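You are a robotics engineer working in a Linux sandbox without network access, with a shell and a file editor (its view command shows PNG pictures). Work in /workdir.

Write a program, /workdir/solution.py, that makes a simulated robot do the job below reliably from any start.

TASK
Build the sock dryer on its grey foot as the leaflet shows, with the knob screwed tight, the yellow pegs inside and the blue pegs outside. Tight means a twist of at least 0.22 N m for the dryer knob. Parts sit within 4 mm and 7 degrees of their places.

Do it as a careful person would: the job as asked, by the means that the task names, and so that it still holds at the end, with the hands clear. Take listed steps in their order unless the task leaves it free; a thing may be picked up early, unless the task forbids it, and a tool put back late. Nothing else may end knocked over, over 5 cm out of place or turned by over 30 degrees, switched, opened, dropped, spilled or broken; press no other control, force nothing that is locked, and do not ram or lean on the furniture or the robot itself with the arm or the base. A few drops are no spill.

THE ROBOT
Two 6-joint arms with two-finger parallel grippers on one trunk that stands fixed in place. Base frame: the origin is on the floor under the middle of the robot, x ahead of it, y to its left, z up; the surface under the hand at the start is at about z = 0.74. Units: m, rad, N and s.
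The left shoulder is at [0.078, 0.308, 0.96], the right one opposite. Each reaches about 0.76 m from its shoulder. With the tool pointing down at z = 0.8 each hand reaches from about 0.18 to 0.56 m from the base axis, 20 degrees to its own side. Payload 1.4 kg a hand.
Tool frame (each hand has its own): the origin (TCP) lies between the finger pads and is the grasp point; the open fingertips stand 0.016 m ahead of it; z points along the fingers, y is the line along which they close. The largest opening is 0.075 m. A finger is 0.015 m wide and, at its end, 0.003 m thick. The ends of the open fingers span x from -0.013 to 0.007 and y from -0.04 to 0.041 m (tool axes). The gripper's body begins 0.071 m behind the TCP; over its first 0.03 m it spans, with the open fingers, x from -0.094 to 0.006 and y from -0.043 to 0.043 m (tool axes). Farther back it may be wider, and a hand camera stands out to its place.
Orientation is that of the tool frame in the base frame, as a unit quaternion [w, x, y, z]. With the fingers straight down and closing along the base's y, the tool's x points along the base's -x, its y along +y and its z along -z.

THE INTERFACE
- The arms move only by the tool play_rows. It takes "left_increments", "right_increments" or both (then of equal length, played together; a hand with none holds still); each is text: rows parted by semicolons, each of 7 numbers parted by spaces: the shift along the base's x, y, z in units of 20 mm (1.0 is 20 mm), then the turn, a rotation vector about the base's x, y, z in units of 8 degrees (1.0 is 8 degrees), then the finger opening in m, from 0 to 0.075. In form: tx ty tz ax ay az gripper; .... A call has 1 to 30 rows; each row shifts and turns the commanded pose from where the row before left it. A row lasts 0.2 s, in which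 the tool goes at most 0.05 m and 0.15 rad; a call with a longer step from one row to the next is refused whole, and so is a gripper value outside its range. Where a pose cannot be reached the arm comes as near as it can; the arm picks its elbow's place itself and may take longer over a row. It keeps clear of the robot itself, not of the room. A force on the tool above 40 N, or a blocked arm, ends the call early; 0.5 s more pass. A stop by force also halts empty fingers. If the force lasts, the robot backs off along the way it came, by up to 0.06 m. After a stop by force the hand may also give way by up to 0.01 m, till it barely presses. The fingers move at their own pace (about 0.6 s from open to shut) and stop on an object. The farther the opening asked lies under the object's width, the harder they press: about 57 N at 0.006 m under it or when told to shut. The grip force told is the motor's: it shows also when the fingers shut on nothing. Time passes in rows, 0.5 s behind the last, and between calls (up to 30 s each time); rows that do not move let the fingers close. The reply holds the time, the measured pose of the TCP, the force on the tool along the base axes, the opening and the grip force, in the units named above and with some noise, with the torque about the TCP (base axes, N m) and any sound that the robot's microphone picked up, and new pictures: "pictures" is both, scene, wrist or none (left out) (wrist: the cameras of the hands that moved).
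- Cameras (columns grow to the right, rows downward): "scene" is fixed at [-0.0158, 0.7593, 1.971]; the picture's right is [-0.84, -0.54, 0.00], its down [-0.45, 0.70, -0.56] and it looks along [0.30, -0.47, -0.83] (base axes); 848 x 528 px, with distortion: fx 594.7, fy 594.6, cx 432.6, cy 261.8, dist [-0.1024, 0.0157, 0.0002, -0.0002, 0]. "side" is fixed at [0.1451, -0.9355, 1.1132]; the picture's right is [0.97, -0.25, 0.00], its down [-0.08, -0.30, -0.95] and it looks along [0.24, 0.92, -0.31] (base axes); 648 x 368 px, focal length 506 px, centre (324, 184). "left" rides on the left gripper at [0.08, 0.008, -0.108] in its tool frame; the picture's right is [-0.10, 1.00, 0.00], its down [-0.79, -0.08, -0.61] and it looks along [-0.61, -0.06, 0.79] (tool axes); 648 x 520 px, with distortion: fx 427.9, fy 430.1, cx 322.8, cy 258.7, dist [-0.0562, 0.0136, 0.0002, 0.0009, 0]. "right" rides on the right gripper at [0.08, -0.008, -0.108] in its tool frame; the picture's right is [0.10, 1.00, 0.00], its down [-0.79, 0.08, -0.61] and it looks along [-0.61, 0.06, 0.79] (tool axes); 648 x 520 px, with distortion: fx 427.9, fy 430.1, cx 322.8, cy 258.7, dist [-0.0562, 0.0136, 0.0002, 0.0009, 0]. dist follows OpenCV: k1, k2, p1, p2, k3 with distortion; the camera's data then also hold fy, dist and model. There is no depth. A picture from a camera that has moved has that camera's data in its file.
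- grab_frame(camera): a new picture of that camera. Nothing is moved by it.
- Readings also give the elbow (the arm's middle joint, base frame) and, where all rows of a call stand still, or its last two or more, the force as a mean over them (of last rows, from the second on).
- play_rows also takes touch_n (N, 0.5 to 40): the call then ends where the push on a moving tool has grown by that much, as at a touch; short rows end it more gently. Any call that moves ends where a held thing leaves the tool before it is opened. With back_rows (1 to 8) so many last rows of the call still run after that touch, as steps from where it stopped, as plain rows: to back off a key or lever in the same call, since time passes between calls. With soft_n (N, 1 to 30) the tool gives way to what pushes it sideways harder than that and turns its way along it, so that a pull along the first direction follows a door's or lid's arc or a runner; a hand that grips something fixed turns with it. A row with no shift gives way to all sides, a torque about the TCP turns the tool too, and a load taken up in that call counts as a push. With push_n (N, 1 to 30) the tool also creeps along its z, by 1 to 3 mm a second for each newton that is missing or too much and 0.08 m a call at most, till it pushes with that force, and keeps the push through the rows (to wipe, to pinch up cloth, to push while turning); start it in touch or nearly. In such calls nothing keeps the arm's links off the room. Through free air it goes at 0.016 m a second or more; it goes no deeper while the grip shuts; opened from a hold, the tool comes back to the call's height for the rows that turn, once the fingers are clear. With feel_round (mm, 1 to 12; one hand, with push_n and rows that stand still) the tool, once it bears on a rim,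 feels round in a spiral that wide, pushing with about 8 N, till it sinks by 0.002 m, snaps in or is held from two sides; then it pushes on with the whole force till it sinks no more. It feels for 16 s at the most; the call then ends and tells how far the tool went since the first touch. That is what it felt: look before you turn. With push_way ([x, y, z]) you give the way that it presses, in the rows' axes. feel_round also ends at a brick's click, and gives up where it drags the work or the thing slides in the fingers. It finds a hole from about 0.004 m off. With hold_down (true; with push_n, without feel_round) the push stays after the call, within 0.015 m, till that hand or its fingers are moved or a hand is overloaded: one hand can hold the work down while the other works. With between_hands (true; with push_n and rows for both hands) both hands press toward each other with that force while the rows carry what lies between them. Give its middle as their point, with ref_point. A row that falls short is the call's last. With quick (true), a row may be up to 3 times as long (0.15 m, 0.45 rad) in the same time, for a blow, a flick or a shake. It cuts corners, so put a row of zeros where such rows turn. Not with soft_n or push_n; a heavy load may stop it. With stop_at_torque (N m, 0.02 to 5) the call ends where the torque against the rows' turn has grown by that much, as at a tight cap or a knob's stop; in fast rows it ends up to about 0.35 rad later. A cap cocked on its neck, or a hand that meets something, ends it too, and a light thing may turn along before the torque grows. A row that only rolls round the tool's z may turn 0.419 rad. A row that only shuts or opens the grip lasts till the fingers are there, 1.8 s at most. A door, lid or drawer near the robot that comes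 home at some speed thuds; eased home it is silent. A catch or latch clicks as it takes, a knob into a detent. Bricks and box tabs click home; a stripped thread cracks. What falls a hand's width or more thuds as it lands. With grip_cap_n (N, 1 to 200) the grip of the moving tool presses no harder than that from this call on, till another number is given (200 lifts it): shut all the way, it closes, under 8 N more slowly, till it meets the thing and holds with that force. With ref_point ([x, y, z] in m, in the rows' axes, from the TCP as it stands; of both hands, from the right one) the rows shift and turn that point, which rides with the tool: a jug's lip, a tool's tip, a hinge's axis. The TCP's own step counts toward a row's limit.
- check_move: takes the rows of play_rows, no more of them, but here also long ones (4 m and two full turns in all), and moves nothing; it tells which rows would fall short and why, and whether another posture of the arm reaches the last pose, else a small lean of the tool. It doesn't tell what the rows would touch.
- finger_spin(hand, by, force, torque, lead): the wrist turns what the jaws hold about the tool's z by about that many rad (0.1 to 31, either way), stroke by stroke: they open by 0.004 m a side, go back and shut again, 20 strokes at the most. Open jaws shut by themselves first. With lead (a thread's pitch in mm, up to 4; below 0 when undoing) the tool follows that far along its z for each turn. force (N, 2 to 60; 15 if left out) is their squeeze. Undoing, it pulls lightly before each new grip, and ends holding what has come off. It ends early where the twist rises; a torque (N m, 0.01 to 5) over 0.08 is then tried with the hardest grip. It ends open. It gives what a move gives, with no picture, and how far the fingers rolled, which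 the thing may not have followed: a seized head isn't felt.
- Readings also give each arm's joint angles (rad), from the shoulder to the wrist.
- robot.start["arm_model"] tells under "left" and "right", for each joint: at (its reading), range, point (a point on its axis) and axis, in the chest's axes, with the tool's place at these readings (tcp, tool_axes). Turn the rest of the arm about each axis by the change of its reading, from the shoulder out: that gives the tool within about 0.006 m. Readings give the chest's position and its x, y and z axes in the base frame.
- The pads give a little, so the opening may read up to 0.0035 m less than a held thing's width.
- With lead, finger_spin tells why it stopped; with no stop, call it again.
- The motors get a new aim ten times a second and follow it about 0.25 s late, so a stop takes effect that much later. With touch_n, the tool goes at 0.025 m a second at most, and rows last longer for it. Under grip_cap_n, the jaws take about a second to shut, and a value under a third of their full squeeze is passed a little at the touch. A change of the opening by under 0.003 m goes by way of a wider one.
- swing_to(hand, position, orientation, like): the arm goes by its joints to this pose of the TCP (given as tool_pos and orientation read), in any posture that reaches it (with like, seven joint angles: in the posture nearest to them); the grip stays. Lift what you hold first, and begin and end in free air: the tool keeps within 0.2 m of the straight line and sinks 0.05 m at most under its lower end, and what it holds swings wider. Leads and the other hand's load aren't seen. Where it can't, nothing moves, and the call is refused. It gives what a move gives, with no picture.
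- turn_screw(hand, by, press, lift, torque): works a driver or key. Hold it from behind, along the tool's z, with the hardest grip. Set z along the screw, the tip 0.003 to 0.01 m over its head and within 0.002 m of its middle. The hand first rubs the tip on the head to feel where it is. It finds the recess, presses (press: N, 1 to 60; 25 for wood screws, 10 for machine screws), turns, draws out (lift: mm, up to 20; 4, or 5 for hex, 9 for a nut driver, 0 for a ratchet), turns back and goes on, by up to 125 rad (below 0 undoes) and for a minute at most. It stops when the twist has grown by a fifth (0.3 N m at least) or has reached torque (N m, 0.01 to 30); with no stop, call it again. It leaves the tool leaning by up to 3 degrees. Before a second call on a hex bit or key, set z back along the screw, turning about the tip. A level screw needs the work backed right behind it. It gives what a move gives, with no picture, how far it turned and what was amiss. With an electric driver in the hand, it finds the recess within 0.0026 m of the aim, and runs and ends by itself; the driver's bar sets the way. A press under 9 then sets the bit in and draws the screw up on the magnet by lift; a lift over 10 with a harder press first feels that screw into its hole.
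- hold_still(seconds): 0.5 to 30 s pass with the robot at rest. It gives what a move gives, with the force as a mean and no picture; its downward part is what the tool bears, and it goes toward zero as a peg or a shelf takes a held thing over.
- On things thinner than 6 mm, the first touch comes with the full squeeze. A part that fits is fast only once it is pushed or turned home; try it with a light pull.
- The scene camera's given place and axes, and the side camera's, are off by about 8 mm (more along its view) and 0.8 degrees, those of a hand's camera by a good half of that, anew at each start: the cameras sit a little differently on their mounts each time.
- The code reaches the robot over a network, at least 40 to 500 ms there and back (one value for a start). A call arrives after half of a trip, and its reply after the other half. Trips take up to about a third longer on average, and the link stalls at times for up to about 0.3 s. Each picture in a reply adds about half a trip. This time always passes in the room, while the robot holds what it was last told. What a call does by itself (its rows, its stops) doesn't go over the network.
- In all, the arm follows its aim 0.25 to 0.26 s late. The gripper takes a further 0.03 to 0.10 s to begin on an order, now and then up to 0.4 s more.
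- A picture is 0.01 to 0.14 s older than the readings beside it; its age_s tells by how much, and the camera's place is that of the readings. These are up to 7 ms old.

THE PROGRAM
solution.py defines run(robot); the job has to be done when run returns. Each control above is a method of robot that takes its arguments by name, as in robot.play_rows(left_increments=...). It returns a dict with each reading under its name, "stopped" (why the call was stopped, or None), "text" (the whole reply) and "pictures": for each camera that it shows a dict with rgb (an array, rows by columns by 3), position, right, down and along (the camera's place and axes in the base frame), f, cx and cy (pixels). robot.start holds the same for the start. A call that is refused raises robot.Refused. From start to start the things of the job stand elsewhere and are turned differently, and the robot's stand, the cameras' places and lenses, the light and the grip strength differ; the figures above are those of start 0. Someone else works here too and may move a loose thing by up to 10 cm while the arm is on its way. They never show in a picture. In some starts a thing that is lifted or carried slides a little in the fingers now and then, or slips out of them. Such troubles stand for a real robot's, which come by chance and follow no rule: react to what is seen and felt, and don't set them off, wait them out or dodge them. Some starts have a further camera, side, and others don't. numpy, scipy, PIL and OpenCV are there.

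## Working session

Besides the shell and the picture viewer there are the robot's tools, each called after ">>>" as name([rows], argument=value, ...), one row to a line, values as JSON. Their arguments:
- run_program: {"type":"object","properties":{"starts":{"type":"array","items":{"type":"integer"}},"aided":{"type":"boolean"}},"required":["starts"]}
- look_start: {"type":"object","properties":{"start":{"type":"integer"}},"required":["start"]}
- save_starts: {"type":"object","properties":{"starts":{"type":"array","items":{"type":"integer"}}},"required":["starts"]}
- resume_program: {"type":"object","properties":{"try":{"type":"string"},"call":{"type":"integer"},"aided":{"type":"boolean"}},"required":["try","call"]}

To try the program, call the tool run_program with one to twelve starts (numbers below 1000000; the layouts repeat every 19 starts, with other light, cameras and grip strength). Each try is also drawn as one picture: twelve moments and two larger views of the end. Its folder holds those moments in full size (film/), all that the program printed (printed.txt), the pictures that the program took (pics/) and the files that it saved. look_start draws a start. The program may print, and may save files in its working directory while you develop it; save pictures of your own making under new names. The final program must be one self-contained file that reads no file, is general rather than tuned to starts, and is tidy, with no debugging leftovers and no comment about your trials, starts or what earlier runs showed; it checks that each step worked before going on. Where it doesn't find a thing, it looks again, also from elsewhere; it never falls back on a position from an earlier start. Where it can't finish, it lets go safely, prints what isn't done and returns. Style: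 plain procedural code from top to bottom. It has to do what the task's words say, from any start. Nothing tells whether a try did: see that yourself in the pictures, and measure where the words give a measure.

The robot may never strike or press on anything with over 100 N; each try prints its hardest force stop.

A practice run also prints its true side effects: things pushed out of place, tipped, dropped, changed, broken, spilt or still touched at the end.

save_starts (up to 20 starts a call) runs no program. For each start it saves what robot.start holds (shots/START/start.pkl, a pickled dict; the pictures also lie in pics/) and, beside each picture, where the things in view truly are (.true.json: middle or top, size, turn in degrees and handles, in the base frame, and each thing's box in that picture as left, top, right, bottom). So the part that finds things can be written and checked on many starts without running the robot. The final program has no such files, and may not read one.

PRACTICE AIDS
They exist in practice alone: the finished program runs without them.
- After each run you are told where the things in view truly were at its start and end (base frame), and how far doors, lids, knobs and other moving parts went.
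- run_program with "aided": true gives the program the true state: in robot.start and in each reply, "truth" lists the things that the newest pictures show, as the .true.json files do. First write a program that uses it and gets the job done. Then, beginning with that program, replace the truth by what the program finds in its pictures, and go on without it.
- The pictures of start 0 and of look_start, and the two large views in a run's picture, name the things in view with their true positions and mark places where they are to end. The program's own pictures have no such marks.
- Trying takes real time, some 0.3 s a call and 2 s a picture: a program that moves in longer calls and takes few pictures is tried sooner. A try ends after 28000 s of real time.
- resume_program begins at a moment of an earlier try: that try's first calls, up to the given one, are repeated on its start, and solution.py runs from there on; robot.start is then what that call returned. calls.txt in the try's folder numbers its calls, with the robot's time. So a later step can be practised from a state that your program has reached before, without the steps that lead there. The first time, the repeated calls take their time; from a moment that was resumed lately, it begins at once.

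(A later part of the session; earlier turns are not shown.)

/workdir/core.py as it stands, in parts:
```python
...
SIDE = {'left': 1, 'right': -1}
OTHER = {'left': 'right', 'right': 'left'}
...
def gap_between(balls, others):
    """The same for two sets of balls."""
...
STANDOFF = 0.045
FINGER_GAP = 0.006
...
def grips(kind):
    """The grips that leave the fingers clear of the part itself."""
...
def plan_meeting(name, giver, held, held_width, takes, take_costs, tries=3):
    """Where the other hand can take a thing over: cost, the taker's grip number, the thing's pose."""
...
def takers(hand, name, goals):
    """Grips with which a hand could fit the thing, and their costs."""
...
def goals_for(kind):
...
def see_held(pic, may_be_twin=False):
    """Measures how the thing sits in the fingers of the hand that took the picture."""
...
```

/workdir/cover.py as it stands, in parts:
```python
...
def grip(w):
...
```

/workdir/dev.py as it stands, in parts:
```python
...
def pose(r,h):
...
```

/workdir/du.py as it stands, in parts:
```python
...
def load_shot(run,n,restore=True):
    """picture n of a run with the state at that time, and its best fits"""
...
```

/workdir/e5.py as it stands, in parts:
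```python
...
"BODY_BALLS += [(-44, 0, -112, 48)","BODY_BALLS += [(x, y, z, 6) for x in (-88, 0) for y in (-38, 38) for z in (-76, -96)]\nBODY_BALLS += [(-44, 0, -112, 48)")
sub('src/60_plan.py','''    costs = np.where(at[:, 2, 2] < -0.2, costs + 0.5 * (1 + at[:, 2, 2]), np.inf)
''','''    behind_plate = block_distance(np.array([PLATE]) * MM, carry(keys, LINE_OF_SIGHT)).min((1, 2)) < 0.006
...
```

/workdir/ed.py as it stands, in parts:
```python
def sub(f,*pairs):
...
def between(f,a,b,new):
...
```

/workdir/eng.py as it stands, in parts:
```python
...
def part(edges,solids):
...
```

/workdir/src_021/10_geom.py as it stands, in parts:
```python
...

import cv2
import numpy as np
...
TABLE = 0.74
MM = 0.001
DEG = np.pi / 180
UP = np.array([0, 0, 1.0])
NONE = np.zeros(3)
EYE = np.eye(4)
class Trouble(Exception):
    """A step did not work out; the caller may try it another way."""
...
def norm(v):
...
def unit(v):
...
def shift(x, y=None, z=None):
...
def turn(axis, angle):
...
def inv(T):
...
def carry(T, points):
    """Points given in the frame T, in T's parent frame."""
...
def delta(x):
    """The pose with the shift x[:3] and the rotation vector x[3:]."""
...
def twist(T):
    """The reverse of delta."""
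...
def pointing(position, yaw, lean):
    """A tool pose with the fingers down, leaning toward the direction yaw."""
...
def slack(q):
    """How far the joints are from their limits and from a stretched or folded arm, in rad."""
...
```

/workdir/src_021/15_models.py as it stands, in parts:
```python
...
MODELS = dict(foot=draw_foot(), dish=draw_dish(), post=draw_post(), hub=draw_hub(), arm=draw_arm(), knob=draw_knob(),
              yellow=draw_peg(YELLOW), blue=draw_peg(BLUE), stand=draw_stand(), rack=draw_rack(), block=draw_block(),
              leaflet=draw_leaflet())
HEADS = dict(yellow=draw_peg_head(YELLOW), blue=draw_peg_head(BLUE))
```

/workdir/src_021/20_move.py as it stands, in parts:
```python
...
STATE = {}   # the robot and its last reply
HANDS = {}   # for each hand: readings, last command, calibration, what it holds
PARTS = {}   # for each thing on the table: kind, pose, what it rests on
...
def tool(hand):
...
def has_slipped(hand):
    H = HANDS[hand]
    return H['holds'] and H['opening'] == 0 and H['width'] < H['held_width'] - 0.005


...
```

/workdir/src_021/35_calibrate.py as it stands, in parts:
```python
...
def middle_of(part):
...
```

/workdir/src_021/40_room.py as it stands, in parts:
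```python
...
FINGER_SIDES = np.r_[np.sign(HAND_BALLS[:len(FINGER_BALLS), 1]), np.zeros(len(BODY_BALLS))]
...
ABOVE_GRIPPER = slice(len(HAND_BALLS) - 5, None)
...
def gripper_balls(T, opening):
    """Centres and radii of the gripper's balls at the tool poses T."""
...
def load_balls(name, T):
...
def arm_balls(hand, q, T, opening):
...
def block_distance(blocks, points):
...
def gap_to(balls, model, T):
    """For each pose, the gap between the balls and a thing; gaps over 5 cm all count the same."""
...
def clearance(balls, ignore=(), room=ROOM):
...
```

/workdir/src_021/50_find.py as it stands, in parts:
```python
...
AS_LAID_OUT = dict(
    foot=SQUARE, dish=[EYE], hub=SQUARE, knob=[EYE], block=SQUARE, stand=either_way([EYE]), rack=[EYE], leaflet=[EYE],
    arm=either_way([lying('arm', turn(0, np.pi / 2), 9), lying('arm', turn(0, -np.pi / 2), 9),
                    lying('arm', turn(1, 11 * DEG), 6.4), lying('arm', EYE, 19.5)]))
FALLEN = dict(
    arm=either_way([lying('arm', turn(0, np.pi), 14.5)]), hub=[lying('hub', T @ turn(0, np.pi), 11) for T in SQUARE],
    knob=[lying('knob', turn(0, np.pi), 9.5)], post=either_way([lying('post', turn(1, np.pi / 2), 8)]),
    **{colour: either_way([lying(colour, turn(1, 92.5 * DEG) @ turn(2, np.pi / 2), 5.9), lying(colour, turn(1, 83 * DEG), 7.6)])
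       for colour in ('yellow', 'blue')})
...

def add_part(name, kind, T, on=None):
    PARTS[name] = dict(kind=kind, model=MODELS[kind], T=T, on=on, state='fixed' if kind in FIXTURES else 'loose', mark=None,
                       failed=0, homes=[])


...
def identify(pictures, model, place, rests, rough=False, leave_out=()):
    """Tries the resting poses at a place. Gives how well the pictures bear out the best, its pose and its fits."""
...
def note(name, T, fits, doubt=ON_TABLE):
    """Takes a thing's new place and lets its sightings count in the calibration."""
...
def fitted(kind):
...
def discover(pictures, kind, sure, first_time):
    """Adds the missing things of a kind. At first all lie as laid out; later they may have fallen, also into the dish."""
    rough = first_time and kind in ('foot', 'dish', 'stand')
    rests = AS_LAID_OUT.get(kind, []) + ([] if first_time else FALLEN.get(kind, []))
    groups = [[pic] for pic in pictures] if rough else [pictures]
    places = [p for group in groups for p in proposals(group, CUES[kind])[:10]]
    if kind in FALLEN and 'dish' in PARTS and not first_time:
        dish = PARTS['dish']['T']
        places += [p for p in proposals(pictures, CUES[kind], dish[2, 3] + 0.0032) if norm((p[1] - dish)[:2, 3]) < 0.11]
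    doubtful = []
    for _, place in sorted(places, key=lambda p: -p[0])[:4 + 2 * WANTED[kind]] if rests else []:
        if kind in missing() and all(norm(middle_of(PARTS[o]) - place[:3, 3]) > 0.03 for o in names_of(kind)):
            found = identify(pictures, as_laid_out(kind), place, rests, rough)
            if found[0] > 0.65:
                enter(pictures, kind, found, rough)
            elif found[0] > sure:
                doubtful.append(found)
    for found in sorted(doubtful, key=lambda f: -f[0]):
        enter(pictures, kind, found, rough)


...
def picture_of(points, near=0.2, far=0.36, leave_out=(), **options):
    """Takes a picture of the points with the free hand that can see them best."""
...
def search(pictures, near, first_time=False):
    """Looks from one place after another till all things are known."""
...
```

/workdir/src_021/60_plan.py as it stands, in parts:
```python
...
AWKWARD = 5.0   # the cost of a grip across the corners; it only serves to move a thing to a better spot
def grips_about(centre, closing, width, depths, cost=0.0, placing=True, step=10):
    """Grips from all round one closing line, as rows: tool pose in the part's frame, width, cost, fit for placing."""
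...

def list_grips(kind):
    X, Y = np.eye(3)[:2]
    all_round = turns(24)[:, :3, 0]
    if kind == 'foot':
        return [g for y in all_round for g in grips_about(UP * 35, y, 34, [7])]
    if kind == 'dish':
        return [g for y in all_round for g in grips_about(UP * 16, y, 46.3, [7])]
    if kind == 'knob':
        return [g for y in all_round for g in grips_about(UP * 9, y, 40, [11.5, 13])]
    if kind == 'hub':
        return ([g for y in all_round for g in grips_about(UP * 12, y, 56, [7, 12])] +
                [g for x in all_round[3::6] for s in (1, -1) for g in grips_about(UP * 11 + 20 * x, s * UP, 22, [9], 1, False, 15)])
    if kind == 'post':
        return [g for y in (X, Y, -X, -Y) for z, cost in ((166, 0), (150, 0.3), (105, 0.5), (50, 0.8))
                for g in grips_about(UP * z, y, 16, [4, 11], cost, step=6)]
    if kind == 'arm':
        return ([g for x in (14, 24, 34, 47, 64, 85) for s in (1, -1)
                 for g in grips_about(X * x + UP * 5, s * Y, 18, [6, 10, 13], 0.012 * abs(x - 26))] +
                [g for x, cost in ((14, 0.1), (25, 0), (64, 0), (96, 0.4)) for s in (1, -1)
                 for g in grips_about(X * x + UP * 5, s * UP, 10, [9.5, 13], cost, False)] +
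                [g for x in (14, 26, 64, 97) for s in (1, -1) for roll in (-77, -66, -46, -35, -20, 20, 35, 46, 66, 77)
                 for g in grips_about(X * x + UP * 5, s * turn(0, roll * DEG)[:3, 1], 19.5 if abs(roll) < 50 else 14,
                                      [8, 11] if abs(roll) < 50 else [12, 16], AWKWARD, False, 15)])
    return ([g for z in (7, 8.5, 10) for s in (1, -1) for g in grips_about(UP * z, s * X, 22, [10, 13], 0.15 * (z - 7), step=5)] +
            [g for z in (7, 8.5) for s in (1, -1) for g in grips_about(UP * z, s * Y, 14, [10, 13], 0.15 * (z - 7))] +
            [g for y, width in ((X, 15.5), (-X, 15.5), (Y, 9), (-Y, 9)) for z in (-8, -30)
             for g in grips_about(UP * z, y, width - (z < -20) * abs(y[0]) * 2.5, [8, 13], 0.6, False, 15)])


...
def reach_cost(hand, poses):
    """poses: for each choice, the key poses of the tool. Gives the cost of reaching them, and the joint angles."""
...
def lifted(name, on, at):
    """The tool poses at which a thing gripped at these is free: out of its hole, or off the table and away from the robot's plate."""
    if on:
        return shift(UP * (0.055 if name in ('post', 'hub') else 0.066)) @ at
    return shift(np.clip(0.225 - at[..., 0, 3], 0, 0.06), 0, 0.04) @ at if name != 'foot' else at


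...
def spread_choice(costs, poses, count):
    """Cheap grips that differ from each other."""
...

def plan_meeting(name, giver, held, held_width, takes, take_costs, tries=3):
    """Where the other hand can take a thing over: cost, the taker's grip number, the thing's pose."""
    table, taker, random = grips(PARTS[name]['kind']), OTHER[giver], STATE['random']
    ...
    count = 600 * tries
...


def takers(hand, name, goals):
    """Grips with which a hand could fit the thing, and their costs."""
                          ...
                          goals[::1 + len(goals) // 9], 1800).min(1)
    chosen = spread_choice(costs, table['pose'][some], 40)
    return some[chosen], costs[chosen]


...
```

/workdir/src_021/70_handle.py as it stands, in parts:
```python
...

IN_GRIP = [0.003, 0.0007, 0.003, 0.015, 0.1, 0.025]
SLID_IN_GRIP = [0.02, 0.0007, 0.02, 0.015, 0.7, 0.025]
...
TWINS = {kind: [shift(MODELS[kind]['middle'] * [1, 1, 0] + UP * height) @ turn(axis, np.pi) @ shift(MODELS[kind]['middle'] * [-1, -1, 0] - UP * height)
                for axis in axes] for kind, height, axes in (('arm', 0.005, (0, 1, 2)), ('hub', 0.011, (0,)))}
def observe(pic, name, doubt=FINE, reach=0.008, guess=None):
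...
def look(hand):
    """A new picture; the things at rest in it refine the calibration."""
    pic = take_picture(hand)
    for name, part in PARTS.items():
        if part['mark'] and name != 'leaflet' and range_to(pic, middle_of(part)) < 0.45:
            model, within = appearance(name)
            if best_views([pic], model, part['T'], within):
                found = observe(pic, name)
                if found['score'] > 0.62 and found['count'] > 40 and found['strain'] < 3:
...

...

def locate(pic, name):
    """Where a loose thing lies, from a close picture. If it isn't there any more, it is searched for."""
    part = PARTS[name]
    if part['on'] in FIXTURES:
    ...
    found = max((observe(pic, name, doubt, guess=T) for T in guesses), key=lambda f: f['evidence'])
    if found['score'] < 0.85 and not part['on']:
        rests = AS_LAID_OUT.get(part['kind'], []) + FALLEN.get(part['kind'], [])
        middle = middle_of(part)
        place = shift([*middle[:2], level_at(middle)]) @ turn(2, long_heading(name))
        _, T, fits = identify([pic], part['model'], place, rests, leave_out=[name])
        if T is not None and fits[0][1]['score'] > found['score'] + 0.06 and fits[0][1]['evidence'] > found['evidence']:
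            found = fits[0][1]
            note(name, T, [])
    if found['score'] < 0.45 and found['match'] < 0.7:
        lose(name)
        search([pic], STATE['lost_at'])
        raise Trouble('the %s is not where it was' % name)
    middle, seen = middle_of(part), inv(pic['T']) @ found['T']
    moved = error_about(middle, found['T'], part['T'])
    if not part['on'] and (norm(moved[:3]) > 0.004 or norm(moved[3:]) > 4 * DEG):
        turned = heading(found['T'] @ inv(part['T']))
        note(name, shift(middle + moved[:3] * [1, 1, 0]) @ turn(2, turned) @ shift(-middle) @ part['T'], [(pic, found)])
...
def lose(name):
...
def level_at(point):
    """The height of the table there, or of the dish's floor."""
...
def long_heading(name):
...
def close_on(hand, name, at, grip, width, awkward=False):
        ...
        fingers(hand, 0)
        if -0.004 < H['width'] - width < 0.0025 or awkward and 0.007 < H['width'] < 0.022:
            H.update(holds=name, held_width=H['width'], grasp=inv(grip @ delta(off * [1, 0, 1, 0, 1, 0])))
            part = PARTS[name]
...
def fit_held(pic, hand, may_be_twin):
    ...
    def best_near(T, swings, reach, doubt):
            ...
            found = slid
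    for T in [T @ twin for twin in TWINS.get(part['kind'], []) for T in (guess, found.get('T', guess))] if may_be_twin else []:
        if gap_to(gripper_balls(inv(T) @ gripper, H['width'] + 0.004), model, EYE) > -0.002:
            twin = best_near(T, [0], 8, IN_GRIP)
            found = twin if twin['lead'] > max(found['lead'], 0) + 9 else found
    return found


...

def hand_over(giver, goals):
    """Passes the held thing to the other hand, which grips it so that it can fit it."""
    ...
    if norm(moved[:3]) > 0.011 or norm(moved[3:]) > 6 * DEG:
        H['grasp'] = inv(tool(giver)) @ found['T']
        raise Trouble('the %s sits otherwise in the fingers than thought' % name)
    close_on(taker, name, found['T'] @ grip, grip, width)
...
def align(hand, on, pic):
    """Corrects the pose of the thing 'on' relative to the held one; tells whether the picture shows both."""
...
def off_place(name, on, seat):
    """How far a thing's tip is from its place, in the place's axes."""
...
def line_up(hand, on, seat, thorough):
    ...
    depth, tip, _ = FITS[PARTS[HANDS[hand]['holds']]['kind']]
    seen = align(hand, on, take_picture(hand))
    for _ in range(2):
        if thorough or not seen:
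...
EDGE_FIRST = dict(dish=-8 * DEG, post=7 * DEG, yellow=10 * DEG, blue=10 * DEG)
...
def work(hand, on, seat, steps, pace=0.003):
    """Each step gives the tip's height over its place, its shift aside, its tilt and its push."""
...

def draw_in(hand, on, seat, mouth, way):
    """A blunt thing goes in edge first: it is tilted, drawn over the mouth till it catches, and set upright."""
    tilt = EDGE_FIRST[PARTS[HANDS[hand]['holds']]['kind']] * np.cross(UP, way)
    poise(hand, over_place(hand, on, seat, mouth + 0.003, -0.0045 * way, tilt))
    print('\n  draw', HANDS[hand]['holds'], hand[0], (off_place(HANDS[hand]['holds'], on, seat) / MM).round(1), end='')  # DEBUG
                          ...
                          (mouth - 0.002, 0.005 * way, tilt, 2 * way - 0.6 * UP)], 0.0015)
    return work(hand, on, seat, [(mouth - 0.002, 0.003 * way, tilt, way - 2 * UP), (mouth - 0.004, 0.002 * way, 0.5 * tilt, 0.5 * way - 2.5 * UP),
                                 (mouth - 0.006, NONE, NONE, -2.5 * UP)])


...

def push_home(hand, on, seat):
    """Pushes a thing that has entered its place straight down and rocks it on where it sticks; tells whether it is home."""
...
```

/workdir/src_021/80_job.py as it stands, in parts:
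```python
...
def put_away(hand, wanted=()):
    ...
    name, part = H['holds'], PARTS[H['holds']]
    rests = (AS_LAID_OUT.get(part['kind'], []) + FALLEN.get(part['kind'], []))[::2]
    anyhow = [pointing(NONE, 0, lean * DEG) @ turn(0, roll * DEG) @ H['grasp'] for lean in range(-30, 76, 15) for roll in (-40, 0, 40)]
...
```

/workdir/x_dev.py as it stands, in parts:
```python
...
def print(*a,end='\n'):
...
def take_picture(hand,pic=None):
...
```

```bash
cd /workdir && cat > t66.py <<'E'
from du import *
import sys,core,collections
core.print=lambda *a,**k:None
R=collections.defaultdict(list)
for d in sorted(glob.glob('runs/021*')):
    run=os.path.basename(d);F=sorted(int(f[-8:-4]) for f in glob.glob(d+'/f0*.pkl'));S={n:pickle.load(open(f'{d}/f{n:04d}.pkl','rb')) for n in F}
    for n,m in zip(F,F[1:]):
        h=S[n]['pic']['hand'];name=S[m]['snap'][0][h]['holds']
        if name and not S[n]['snap'][0][h]['holds'] and S[n]['snap'][1].get(name,{}).get('state')=='loose' and not S[n]['snap'][1][name]['on']:
            pic,_=load_shot(run,n);part=PARTS[name]
            f=max((observe(pic,name,guess=part['T']@turn(2,y*DEG)) for y in ((0,22,45,68) if name in('foot','hub') else (0,))),key=lambda f:f['evidence'])
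            R[part['kind']].append((f['match'],f['score'],run[-2:],n))
for k,v in R.items():
    v.sort();print(k,len(v),' '.join('%d/%d(%s:%d)'%(a*100,b*100,s,n) for a,b,s,n in v[:9]),'median %.2f'%np.median([x[0] for x in v]))
E
python t66.py; grep -n -A6 "^def pointing\|^def grips_about" src/10_geom.py; grep -n -A12 "^def new_mark\|^def set_pose" src/35_calibrate.py src/15_models.py src/20_move.py | cut -d- -f3- | head -40
```

```text
arm 64 47/47(62:347) 59/56(62:504) 66/66(62:489) 68/63(61:33) 73/73(58:233) 76/65(63:304) 76/76(68:224) 77/77(61:307) 77/77(61:48) median 0.96
dish 12 89/89(63:75) 91/90(59:69) 94/94(60:37) 94/94(65:81) 95/94(58:63) 95/95(61:90) 97/97(66:48) 97/97(69:80) 97/97(68:63) median 0.97
hub 13 94/94(59:146) 94/94(63:142) 95/95(69:149) 95/95(58:147) 97/97(64:142) 97/96(68:18) 98/98(62:161) 98/98(65:152) 98/98(68:127) median 0.98
knob 14 69/65(59:335) 74/74(58:340) 74/74(64:354) 75/75(69:376) 77/77(63:20) 77/77(60:284) 79/79(61:18) 82/76(68:347) 83/83(66:366) median 0.81
104:def pointing(position, yaw, lean):
105-    """A tool pose with the fingers down, leaning toward the direction yaw."""
106-    return shift(position) @ turn(2, yaw) @ turn(1, np.pi - np.asarray(lean))
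107-
108-
109-# ---------------------------------------------------------------- the robot's arms
110-
src/35_calibrate.py:19:def set_pose(name, T):
    """Moves a thing together with all that rests on it."""
    change = T @ inv(PARTS[name]['T'])
    PARTS[name]['T'] = T
    for other, part in PARTS.items():
        if part['on'] == name:
            set_pose(other, change @ part['T'])


src/35_calibrate.py:28:def new_mark(name, doubt=ON_TABLE):
    part = PARTS[name]
    part['mark'] = dict(T=part['T'], first=part['T'], middle=middle_of(part), doubt=doubt)


def sensitivity(hand, q, point):
    """How a point that rides with the tool shifts and turns with each of the arm's errors."""
    errors, T = HANDS[hand]['errors'], tool_at(hand, q)
    return np.array([error_about(point, tool_at(hand, q, errors + e), T) for e in np.diag(ERROR_SIZES) * 1e-3]).T / 1e-3


def add_sighting(pic, mark, found):
    STATE['sightings'].append(dict(
```

```bash
cd /workdir && python - <<'E'
from ed import *
sub('src/70_handle.py',
'''def locate(pic, name):
    """Where a loose thing lies, from a close picture. If it isn't there any more, it is searched for."""
''','''def refit(pic, name, found):
    """A long thing may have slid along itself or come to lean on something; the fit is begun from many poses."""
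    sight, length = unit(middle_of(PARTS[name]) - pic['T'][:3, 3]), turn(2, long_heading(name))[:3, 0]
    other = max((observe(pic, name, LEANING, guess=shift(far * sight + along * length) @ PARTS[name]['T'])
                 for far in (-0.008, 0, 0.008) for along in np.arange(-3, 4) * 0.015), key=lambda f: f['evidence'])
    return other if other['evidence'] > found['evidence'] + 15 and other['match'] > 0.75 else found


def may_have_tipped(pic, name, found):
    """Whether another resting pose suits the picture better."""
    middle, part = middle_of(PARTS[name]), PARTS[name]
    place = shift([*middle[:2], level_at(middle)]) @ turn(2, long_heading(name))
    _, T, fits = identify([pic], part['model'], place, rests_of(part['kind']), leave_out=[name])
    return T is not None and fits[0][1]['score'] > found['score'] + 0.06 and fits[0][1]['evidence'] > found['evidence']


def study(pic, name):
    """Forgets where a thing lies and finds it afresh, beginning with a view of its whole place."""
    whole = picture_of(carry(PARTS[name]['T'], PARTS[name]['model']['edges'][::3, :3]), 0.24, 0.34, [name])
    lose(name)
    known = set(PARTS)
    search([whole, pic], STATE['lost_at'])
    for new in set(PARTS) - known:
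        PARTS[new]['studied'] = True


def locate(pic, name):
    """Where a loose thing lies, from a close picture. If that is in doubt, the thing is found afresh."""
''',
'''    if found['score'] < 0.85 and not part['on']:
        rests = AS_LAID_OUT.get(part['kind'], []) + FALLEN.get(part['kind'], [])
        middle = middle_of(part)
        place = shift([*middle[:2], level_at(middle)]) @ turn(2, long_heading(name))
        _, T, fits = identify([pic], part['model'], place, rests, leave_out=[name])
        if T is not None and fits[0][1]['score'] > found['score'] + 0.06 and fits[0][1]['evidence'] > found['evidence']:
            found = fits[0][1]
            note(name, T, [])
    if found['score'] < 0.45 and found['match'] < 0.7:
        lose(name)
        search([pic], STATE['lost_at'])
        raise Trouble('the %s is not where it was' % name)
''','''    if found['score'] < 0.85 and not part['on'] and part['kind'] in LONG:
        found = refit(pic, name, found)
    doubtful = not part.pop('studied', False) and found['score'] < 0.85 and not part['on'] and (
        found['match'] < 0.68 or may_have_tipped(pic, name, found))
    if doubtful or found['score'] < 0.45 and found['match'] < 0.7:
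        study(pic, name)
        raise Trouble('the %s is not where it was' % name)
''',
'''    if not part['on'] and (norm(moved[:3]) > 0.004 or norm(moved[3:]) > 4 * DEG):
''','''    if not part['on'] and part['kind'] in LONG and (norm(moved[3:5]) > 4 * DEG or abs(moved[2]) > 0.008):
        part.update(T=found['T'], mark=None)
    elif not part['on'] and (norm(moved[:3]) > 0.004 or norm(moved[3:]) > 4 * DEG):
''',
'''IN_GRIP = [0.003,''','''LONG = ('arm', 'post', 'yellow', 'blue')
LEANING = [0.006, 0.006, 0.006, 0.08, 0.08, 0.12]
IN_GRIP = [0.003,''',
'''    for T in [T @ twin for twin in TWINS.get(part['kind'], []) for T in (guess, found.get('T', guess))] if may_be_twin else []:
        if gap_to(gripper_balls(inv(T) @ gripper, H['width'] + 0.004), model, EYE) > -0.002:
            twin = best_near(T, [0], 8, IN_GRIP)
            found = twin if twin['lead'] > max(found['lead'], 0) + 9 else found
    return found
''','''    rivals = [(T @ twin, [0], 8, IN_GRIP) for twin in TWINS.get(part['kind'], []) * may_be_twin for T in (guess, found.get('T', guess))]
    if part['kind'] == 'arm' and found['match'] < 0.7:
        rivals += [(guess @ shift([along, 0, 0]), [-10, -5, 0, 5, 10], 40, SLID_IN_GRIP) for along in (-0.04, -0.02, 0.02, 0.04)]
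    for T, *search_range in rivals:
        if gap_to(gripper_balls(inv(T) @ gripper, H['width'] + 0.004), model, EYE) > -0.002:
            rival = best_near(T, *search_range)
            found = rival if rival['lead'] > max(found['lead'], 0) + 9 else found
    return found
''',
'''def hand_over(giver, goals):''','''def revise_grasp(hand, T):
    """Takes over what the other hand saw of a held thing, as far as flat fingers let a thing move."""
    H = HANDS[hand]
    grasps = [H['grasp'] @ twin for twin in [EYE, *TWINS.get(PARTS[H['holds']]['kind'], [])]]
    change, grasp = min(((twist(inv(tool(hand)) @ T @ inv(g)), g) for g in grasps), key=lambda c: norm(c[0][[3, 5]]))
    H['grasp'] = delta(change * [1, 0, 1, 0, 1, 0]) @ grasp


def hand_over(giver, goals):''',
'''        H['grasp'] = inv(tool(giver)) @ found['T']
        raise Trouble''','''        revise_grasp(giver, found['T'])
        raise Trouble''',
'''    return work(hand, on, seat, [(mouth - 0.002, 0.003 * way, tilt, way - 2 * UP), (mouth - 0.004, 0.002 * way, 0.5 * tilt, 0.5 * way - 2.5 * UP),
                                 (mouth - 0.006, NONE, NONE, -2.5 * UP)])
''','''    if PARTS[name]['kind'] in HEADS and norm(off_place(name, on, seat)[:2]) > 0.018:
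        return False
    work(hand, on, seat, [(mouth - 0.002, 0.003 * way, tilt, way - 2 * UP), (mouth - 0.004, 0.002 * way, 0.5 * tilt, 0.5 * way - 2.5 * UP),
                          (mouth - 0.006, NONE, NONE, -2.5 * UP)])
    return True
''',
'''    """A blunt thing goes in edge first: it is tilted, drawn over the mouth till it catches, and set upright."""
    tilt = EDGE_FIRST[PARTS[HANDS[hand]['holds']]['kind']] * np.cross(UP, way)
''','''    """A blunt thing goes in edge first: it is tilted, drawn over the mouth and set upright. Tells whether it may have caught."""
    name = HANDS[hand]['holds']
    tilt = EDGE_FIRST[PARTS[name]['kind']] * np.cross(UP, way)
''',
'''        draw_in(hand, on, seat, mouth, way)
        if goes_in''','''        if not draw_in(hand, on, seat, mouth, way):
            return False
        if goes_in''',
'''def push_home(hand, on, seat):''','''def beside_slot(pic, name, on, seat):
    """Whether the picture shows a held peg beside its arm, and not in the slot."""
    across = (PARTS[on]['T'] @ seat)[:3, 1]
    arm = max((observe(pic, on, [0.005, 0.005, 0.003, 0.02, 0.02, 0.06], 0.009, shift(across * aside) @ PARTS[on]['T'])
               for aside in (0, -0.008, 0.008)), key=lambda f: f['evidence'])
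    return arm['match'] > 0.7 and arm['count'] > 40 and norm((inv(arm['T'] @ seat) @ PARTS[name]['T'])[:2, 3]) > 0.009


def push_home(hand, on, seat):''',
'''            align(hand, on, take_picture(hand))
            *aside, height''','''            pic = take_picture(hand)
            align(hand, on, pic)
            if PARTS[name]['kind'] in HEADS and beside_slot(pic, name, on, seat):
                print('  beside')  # DEBUG
                return False
            *aside, height''')
sub('src/50_find.py','''def add_part(''','''def rests_of(kind):
    return AS_LAID_OUT.get(kind, []) + FALLEN.get(kind, [])


def add_part(''',"rests = AS_LAID_OUT.get(kind, []) + ([] if first_time else FALLEN.get(kind, []))","rests = AS_LAID_OUT.get(kind, []) if first_time else rests_of(kind)")
sub('src/80_job.py',"rests = (AS_LAID_OUT.get(part['kind'], []) + FALLEN.get(part['kind'], []))[::2]","rests = rests_of(part['kind'])[::2]")
E
grep -n "HEADS *=" src/*.py; python build.py x_dev.py; ls runs/021_start66 | grep -E '^f0(29|30|31)'; ls runs/021_start61 | grep -E '^f03[2-6]' | tr '\n' ' '; grep -B1 -A1 "no way to hand" runs/021_start61/log.txt | tr '\n' ' '; ls runs/021_start62 | grep -E '^f04[7-9]' | tr '\n' ' '
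```

```text
src/15_models.py:213:HEADS = dict(yellow=draw_peg_head(YELLOW), blue=draw_peg_head(BLUE))
2753 lines
f0290.pkl
f0293.pkl
f0302.pkl
f0309.pkl
f0314.pkl
f0321.pkl f0324.pkl f0329.pkl f0332.pkl f0336.pkl f0345.pkl f0349.pkl f0352.pkl f0354.pkl f0356.pkl f0365.pkl f0369.pkl take arm3 right 3.7 trying again: no way to hand the arm3 over   @329 trying again: no way to hand the arm3 over   @329 f0478.pkl f0486.pkl f0489.pkl f0494.pkl 
```

```bash
cd /workdir && cat > t67.py <<'E'
from du import *
import core
core.print=lambda *a,**k:None
for s,n in(('66',302),('61',329),('62',494),('62',478)):
    pic,_=load_shot('021_start'+s,n);g=next(h for h in SIDE if HANDS[h]['holds']);H=HANDS[g];name=H['holds']
    if pic['hand']==g: see_held(pic,True)
    takes,costs=takers(OTHER[g],name,goals_for('arm'));G=inv(H['grasp']);tb=grips('arm')
    backs = shift(-UP * np.array([[0], [0.02], [STANDOFF]]))
    giving = gripper_balls(G @ backs, H['held_width'] + 2 * FINGER_GAP)
    taking = gripper_balls(tb['pose'][takes, None] @ backs, tb['width'][takes, None] + 2 * FINGER_GAP)
    gaps = np.minimum(gap_between(taking, (giving[0][0], giving[1])).min(1), gap_between((taking[0][:, :1], taking[1]), giving).min(1))
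    print(s,n,g,'at',G[:3,3]*1e3,'z',G[:3,2],'x',G[:3,0],len(takes),'gaps',np.sort(gaps)[::-1][:8]*1e3)
    t=time.time();print('  ',[round(float(plan_meeting(name,g,G,H['held_width'],takes,costs,8)[0]),1) for _ in range(6)],'%.1fs'%((time.time()-t)/6))
E
python t67.py
```

```text
66 302 right at [22.72 12.56  4.45] z [ 0.2  -0.98 -0.  ] x [-0.98 -0.2  -0.01] 40 gaps [19.65 15.72  6.62  6.35  5.75  2.25 -1.24 -1.39]
   [inf, inf, inf, inf, inf, inf] 0.2s
61 329 right at [15.52 12.28  4.78] z [ 0.64 -0.77  0.  ] x [-0.77 -0.64 -0.01] 40 gaps [32.82 20.23 15.68 15.33 15.19  9.63  4.75  4.4 ]
   [2.7, 2.5, 2.3, 2.2, 2.7, 3.1] 0.5s
62 494 right at [63.97 -0.04 14.68] z [-0.17  0.   -0.99] x [ 0.99 -0.   -0.17] 40 gaps [-57.57 -58.3  -58.68 -59.13 -60.67 -61.74 -63.75 -64.04]
   [inf, inf, inf, inf, inf, inf] 0.0s
62 478 right at [24.36 -0.05 15.62] z [-0.18 -0.   -0.98] x [ 0.98 -0.   -0.18] 40 gaps [-50.49 -50.68 -51.72 -51.77 -52.44 -53.13 -53.73 -54.7 ]
   [inf, inf, inf, inf, inf, inf] 0.0s
```

```bash
cd /workdir && python - <<'E'
from ed import *
between('src/60_plan.py','def plan_meeting(','def takers(','''def judge_meetings(name, holds, T):
    """holds: each hand's grip. The cost of meeting with the thing at each pose T, and how near each comes to being possible."""
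    keys = {hand: (T @ grip)[:, None] @ shift(-UP * np.array([[0], [STANDOFF]])) for hand, grip in holds.items()}
    reach = {hand: reach_cost(hand, keys[hand]) for hand in SIDE}
    ease = np.min([np.minimum(slack(reach[hand][1]).min(1) - 0.05, 0.1 - keys[hand][:, 0, 2, 2]) for hand in SIDE] + [5 * (T[:, 2, 3] - 0.83)], 0)
    costs = sum(cost for cost, _ in reach.values()) + 2 * (T[:, 2, 3] - 0.83)
    some = np.argsort(np.where(ease > 0, costs, 99 - ease))[:min((ease > -1).sum(), 80)]
    balls = [arm_balls(hand, reach[hand][1][some], keys[hand][some], 0.04) for hand in SIDE]
    wrists = [(centres[:, 0, ABOVE_GRIPPER], radii[ABOVE_GRIPPER]) for centres, radii in balls]
    gap = np.min([clearance(b, [name]).min(1) for b in balls] + [clearance(load_balls(name, T[some]), [name]), gap_between(*wrists) + 0.01], 0)
    ease = np.minimum(ease[some], 8 * (gap - 0.025))
    return T[some], np.where(ease > 0, costs[some], np.inf), ease


def plan_meeting(name, giver, held, held_width, takes, take_costs, tries=3):
    """Where the other hand can take a thing over: cost, the taker's grip number, the thing's pose."""
    table, random = grips(PARTS[name]['kind']), STATE['random']
    backs = shift(-UP * np.array([[0], [0.02], [STANDOFF]]))
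    giving = gripper_balls(held @ backs, held_width + 2 * FINGER_GAP)
    taking = gripper_balls(table['pose'][takes, None] @ backs, table['width'][takes, None] + 2 * FINGER_GAP)
    gaps = np.minimum(gap_between(taking, (giving[0][0], giving[1])).min(1), gap_between((taking[0][:, :1], taking[1]), giving).min(1))
    costs = np.where(gaps > 0.012, take_costs + 25 * np.maximum(0.03 - gaps, 0), np.inf)
    best = (np.inf, None, None)
    for k in spread_choice(costs, table['pose'][takes], tries):
        holds = {giver: held, OTHER[giver]: table['pose'][takes[k]]}
        yaw, roll = random.uniform(-np.pi, np.pi, (2, 1500))
        T = pointing(NONE, yaw, random.uniform(0, 1.5, 1500)) @ turn(2, roll) @ inv(held)
        T = shift(random.uniform([0.26, -0.22, 0.83], [0.5, 0.25, 1.05], (1500, 3))) @ T
        for spread in (1, 0.5, 0.25):
            T, total, ease = judge_meetings(name, holds, T)
            best = min([best, *zip(costs[k] + total, [takes[k]] * len(T), T)], key=lambda b: b[0])
            if np.isfinite(total).sum() > 8 or len(T) == 0:
                break
            T = np.repeat(T[np.argsort(-ease)[:12]], 25, 0)
            T = T @ delta(random.normal(0, spread, (len(T), 6)) * np.repeat([0.03, 0.2], 3))
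    return best


''')
sub('src/60_plan.py',"spread_choice(costs, table['pose'][some], 40)","spread_choice(costs, table['pose'][some], 120)")
E
python build.py x_dev.py; python t67.py; sed -n '/^def delta/,/^$/p' src/10_geom.py
```

```text
2762 lines
66 302 right at [22.72 12.56  4.45] z [ 0.2  -0.98 -0.  ] x [-0.98 -0.2  -0.01] 70 gaps [23.59 21.47 20.53 19.65 16.77 16.11 15.72 10.88]
def delta(x):
    """The pose with the shift x[:3] and the rotation vector x[3:]."""
    T = np.eye(4)
    T[:3, :3] = cv2.Rodrigues(np.array(x[3:6], float))[0]
    T[:3, 3] = x[:3]
    return T
Traceback (most recent call last):
  File "/workdir/t67.py", line 13, in <module>
    t=time.time();print('  ',[round(float(plan_meeting(name,g,G,H['held_width'],takes,costs,8)[0]),1) for _ in range(6)],'%.1fs'%((time.time()-t)/6))
                                          ~~~~~~~~~~~~^^^^^^^^^^^^^^^^^^^^^^^^^^^^^^^^^^^^^^^^
  File "/workdir/core.py", line 1651, in plan_meeting
    T = T @ delta(random.normal(0, spread, (len(T), 6)) * np.repeat([0.03, 0.2], 3))
            ~~~~~^^^^^^^^^^^^^^^^^^^^^^^^^^^^^^^^^^^^^^^^^^^^^^^^^^^^^^^^^^^^^^^^^^^
  File "/workdir/core.py", line 76, in delta
    T[:3, :3] = cv2.Rodrigues(np.array(x[3:6], float))[0]
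                ~~~~~~~~~~~~~^^^^^^^^^^^^^^^^^^^^^^^^^
cv2.error: OpenCV(4.12.0) /io/opencv/modules/calib3d/src/calibration_base.cpp:131: error: (-2:Unspecified error) in function 'void cv::Rodrigues(cv::InputArray, cv::OutputArray, cv::OutputArray)'
> Input matrix must be 1x3 or 3x1 for a rotation vector, or 3x3 for a rotation matrix:
>     '((srcSz == Size(3, 1) || srcSz == Size(1, 3)) && srccn == 1) || (srcSz == Size(1, 1) && srccn == 3) || (srcSz == Size(3, 3) && srccn == 1)'
> where
>     'srcSz' is [6 x 3]
```

```bash
cd /workdir && python - <<'E'
from ed import *
sub('src/60_plan.py','''            T = T @ delta(random.normal(0, spread, (len(T), 6)) * np.repeat([0.03, 0.2], 3))
''','''            a, b, c = random.normal(0, 0.2 * spread, (3, len(T)))
            T = T @ shift(random.normal(0, 0.03 * spread, (len(T), 3))) @ turn(0, a) @ turn(1, b) @ turn(2, c)
''')
E
python build.py x_dev.py; python t67.py; cat t21.py
```

```text
2763 lines
66 302 right at [22.72 12.56  4.45] z [ 0.2  -0.98 -0.  ] x [-0.98 -0.2  -0.01] 70 gaps [23.59 21.47 20.53 19.65 16.77 16.11 15.72 10.88]
   [1.7, 2.7, 2.4, 2.6, 2.6, 2.6] 0.9s
61 329 right at [15.52 12.28  4.78] z [ 0.64 -0.77  0.  ] x [-0.77 -0.64 -0.01] 57 gaps [39.46 39.15 39.01 33.   32.82 32.81 25.38 25.1 ]
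   [1.5, 1.7, 2.1, 1.9, 1.5, 1.6] 1.0s
62 494 right at [63.97 -0.04 14.68] z [-0.17  0.   -0.99] x [ 0.99 -0.   -0.17] 97 gaps [-53.46 -53.74 -53.95 -54.46 -54.81 -55.46 -55.51 -55.68]
   [inf, inf, inf, inf, inf, inf] 0.1s
62 478 right at [24.36 -0.05 15.62] z [-0.18 -0.   -0.98] x [ 0.98 -0.   -0.18] 91 gaps [-46.8  -48.55 -48.85 -48.88 -50.49 -50.68 -51.72 -51.77]
   [inf, inf, inf, inf, inf, inf] 0.1s
from dry import *
import io,contextlib
np.set_printoptions(precision=1)
for s in map(int,sys.argv[1:]):
    b=start(s);t0=time.process_time();out=io.StringIO();res='ok'
    try:
        with contextlib.redirect_stdout(out):
            k='';core.build();res='ok' if not core.open_steps() else 'OPEN '+core.open_steps()[0][0]
    except BaseException as e:
        res='FAIL %s %r'%(k,e)
        if not isinstance(e,Trouble): traceback.print_exc()
        pickle.dump((HANDS,PARTS),open('v/fail%d.pkl'%s,'wb'))
    L=[l for l in out.getvalue().splitlines() if not l.startswith('  ')]
    open("v/dry%d.txt"%s,"w").write(out.getvalue())
    print(s,res,'calls',b.n,'rows',b.rows,'pics',b.pics,'cpu %.0f'%(time.process_time()-t0),STATE.get('site',np.zeros(2))[:2]*1000,'|'.join(l.replace('take ','').replace('trying again','!!').replace(' left ',' L').replace(' right ',' R') for l in L),flush=True)
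```

```bash
cd /workdir && python - <<'E'
from ed import *
sub('src/60_plan.py','''def list_grips(kind):''','''def low_grips(kind, rests, spots):
    """Grips from all sides for a thing that lies on a floor, the fingertips just above that. Only those square to it are firm."""
    pad = np.mgrid[-5:6:5, -37:38, 8:15:3].reshape(3, -1).T * MM
    rows = []
    for rest, spot, yaw, lean in itertools.product(rests, spots, range(0, 360, 15), (-30, 0, 25, 40, 50)):
        T = pointing(carry(rest, spot * MM) * [1, 1, 0], yaw * DEG, lean * DEG) @ shift(-UP * 0.01)
        centres, radii = gripper_balls(T, 0)
        T = inv(rest) @ shift(UP * (0.0028 - (centres[:, 2] - radii)[FINGER_SIDES != 0].min())) @ T
        across = pad[block_distance(MODELS[kind]['blocks'], carry(T, pad)) < 0, 1]
        if len(across) > 30 and np.ptp(across) < 0.064:
            cost = AWKWARD + 30 * np.ptp(across) if yaw % 180 else 0.8
            rows.append((T @ shift(0, (across.min() + across.max()) / 2, 0), np.ptp(across) + 0.002, cost, False))
    return rows


def list_grips(kind):''',
'''[8, 11] if abs(roll) < 50 else [12, 16], AWKWARD, False, 15)])
''','''[8, 11] if abs(roll) < 50 else [12, 16], AWKWARD, False, 15)] +
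                low_grips(kind, np.array(rests_of(kind))[[0, 2, 4, 8]], [X * x + UP * 5 for x in (28, 62, 94)]))
''',
'''             for g in grips_about(UP * z, y, width - (z < -20) * abs(y[0]) * 2.5, [8, 13], 0.6, False, 15)])
''','''             for g in grips_about(UP * z, y, width - (z < -20) * abs(y[0]) * 2.5, [8, 13], 0.6, False, 15)] +
            low_grips(kind, rests_of(kind)[::2], [UP * z for z in (6, -8, -24, -38)]))
''',
'''    """The tool poses at which a thing gripped at these is free: out of its hole, or off the table and away from the robot's plate."""
''','''    """The tool poses at which a thing gripped at these is free: out of its hole, or off the table and from under the plate or the arms."""
''',
'''    return shift(np.clip(0.225''','''    if fitted('arm') and level_at(at[..., :3, 3].reshape(-1, 3).mean(0)) > TABLE:
        return shift(UP * 0.018) @ at @ shift(-UP * 0.03)
    return shift(np.clip(0.225''')
sub('src/70_handle.py','''awkward and 0.007 < H['width'] < 0.022:
            H.update(holds=name, held_width=H['width'], grasp=''','''awkward and 0.006 < H['width'] < max(width + 0.003, 0.022):
            H.update(holds=name, held_width=H['width'], slips_at=0.004 if awkward else H['width'] - 0.005, grasp=''')
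sub('src/20_move.py',"H['width'] < H['held_width'] - 0.005","H['width'] < H['slips_at']")
E
sed -n 1,22p src/10_geom.py; sed -i 's/^import cv2$/import itertools\n\nimport cv2/' src/10_geom.py; python build.py x_dev.py; time python t64.py blue 60; python t64.py arm 40
```

```text
"""Builds the sock dryer: dish, post, hub, arms, knob, yellow pegs, blue pegs.

Parts are found with the hand cameras by fitting edge models to the pictures.
Poses are 4x4 matrices in the base frame, in metres; the part drawings are in millimetres.
"""
import itertools

import cv2
import numpy as np
from scipy.spatial import ConvexHull

cv2.setNumThreads(1)

TABLE = 0.74
MM = 0.001
DEG = np.pi / 180
UP = np.array([0, 0, 1.0])
NONE = np.zeros(3)
EYE = np.eye(4)


class Trouble(Exception):
2784 lines
2058 [0.29 0.03 0.76]
dish [0.12 0.38]
table [0.5  0.65]
d r41 a85 k0 t56 | d r49 a264 k0 t56 | d r75 a155 k0 t56 | d r85 a105 k1 t75 | d r79 a170 k1 t71 | d r54 a299 k2 t62 | d r94 a37 k1 t89 | d r67 a173 k1 t79 | d r78 a144 k0 t73 | d r37 a133 k3 t78 | d r52 a77 k2 t31 | d r60 a177 k3 t52 | d r75 a200 k2 t52 | d r64 a125 k1 t88 | d r77 a332 k1 t51 | d r73 a123 k1 t82 | d r62 a223 k1 t13 | d r43 a159 k3 t85 | d r41 a61 k1 t56 | d r68 a240 k0 t11 | d r59 a122 k1 t71 | d r68 a305 k2 t64 | d r61 a134 k1 t44 | d r85 a202 k1 t67 | d r83 a117 k2 t75 | d r76 a309 k0 t77 | d r46 a42 k3 t80 | d r49 a175 k1 t62 | d r70 a202 k3 t78 | d r68 a257 k3 t9 | d r71 a230 k1 t77 | d r83 a208 k2 t43 | d r75 a121 k1 t31 | d r93 a356 k3 t80 | d r52 a216 k0 t42 | d r91 a75 k3 t89 | d r74 a219 k2 t29 | t r147 a138 k3 t20 | t r95 a144 k0 t22 | t r165 a226 k1 t9
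4861 [0.29 0.03 0.76]
dish [0.33 0.7 ]
table [0.53 0.65]
d r49 a264 k0 t56 | d r60 a177 k6 t52 | d r43 a159 k7 t85 | d r59 a122 k2 t71 | d r84 a318 k7 t87 | d r79 a63 k7 t85 | d r46 a42 k7 t80 | d r83 a208 k5 t43 | d r52 a216 k1 t42 | d r41 a286 k1 t85 | d r48 a177 k6 t52 | d r57 a335 k1 t43 | t r133 a140 k6 t4 | t r90 a284 k1 t77 | t r124 a269 k0 t78 | t r114 a38 k3 t83 | t r96 a317 k0 t70 | t r115 a180 k4 t31 | t r97 a9 k1 t70 | t r103 a150 k3 t85 | t r183 a119 k6 t49 | t r108 a172 k0 t73 | t r104 a179 k3 t72 | t r131 a241 k3 t58 | t r107 a157 k2 t83 | t r124 a32 k0 t87
real	0m53.406s
user	1m14.149s
sys	0m2.616s
```

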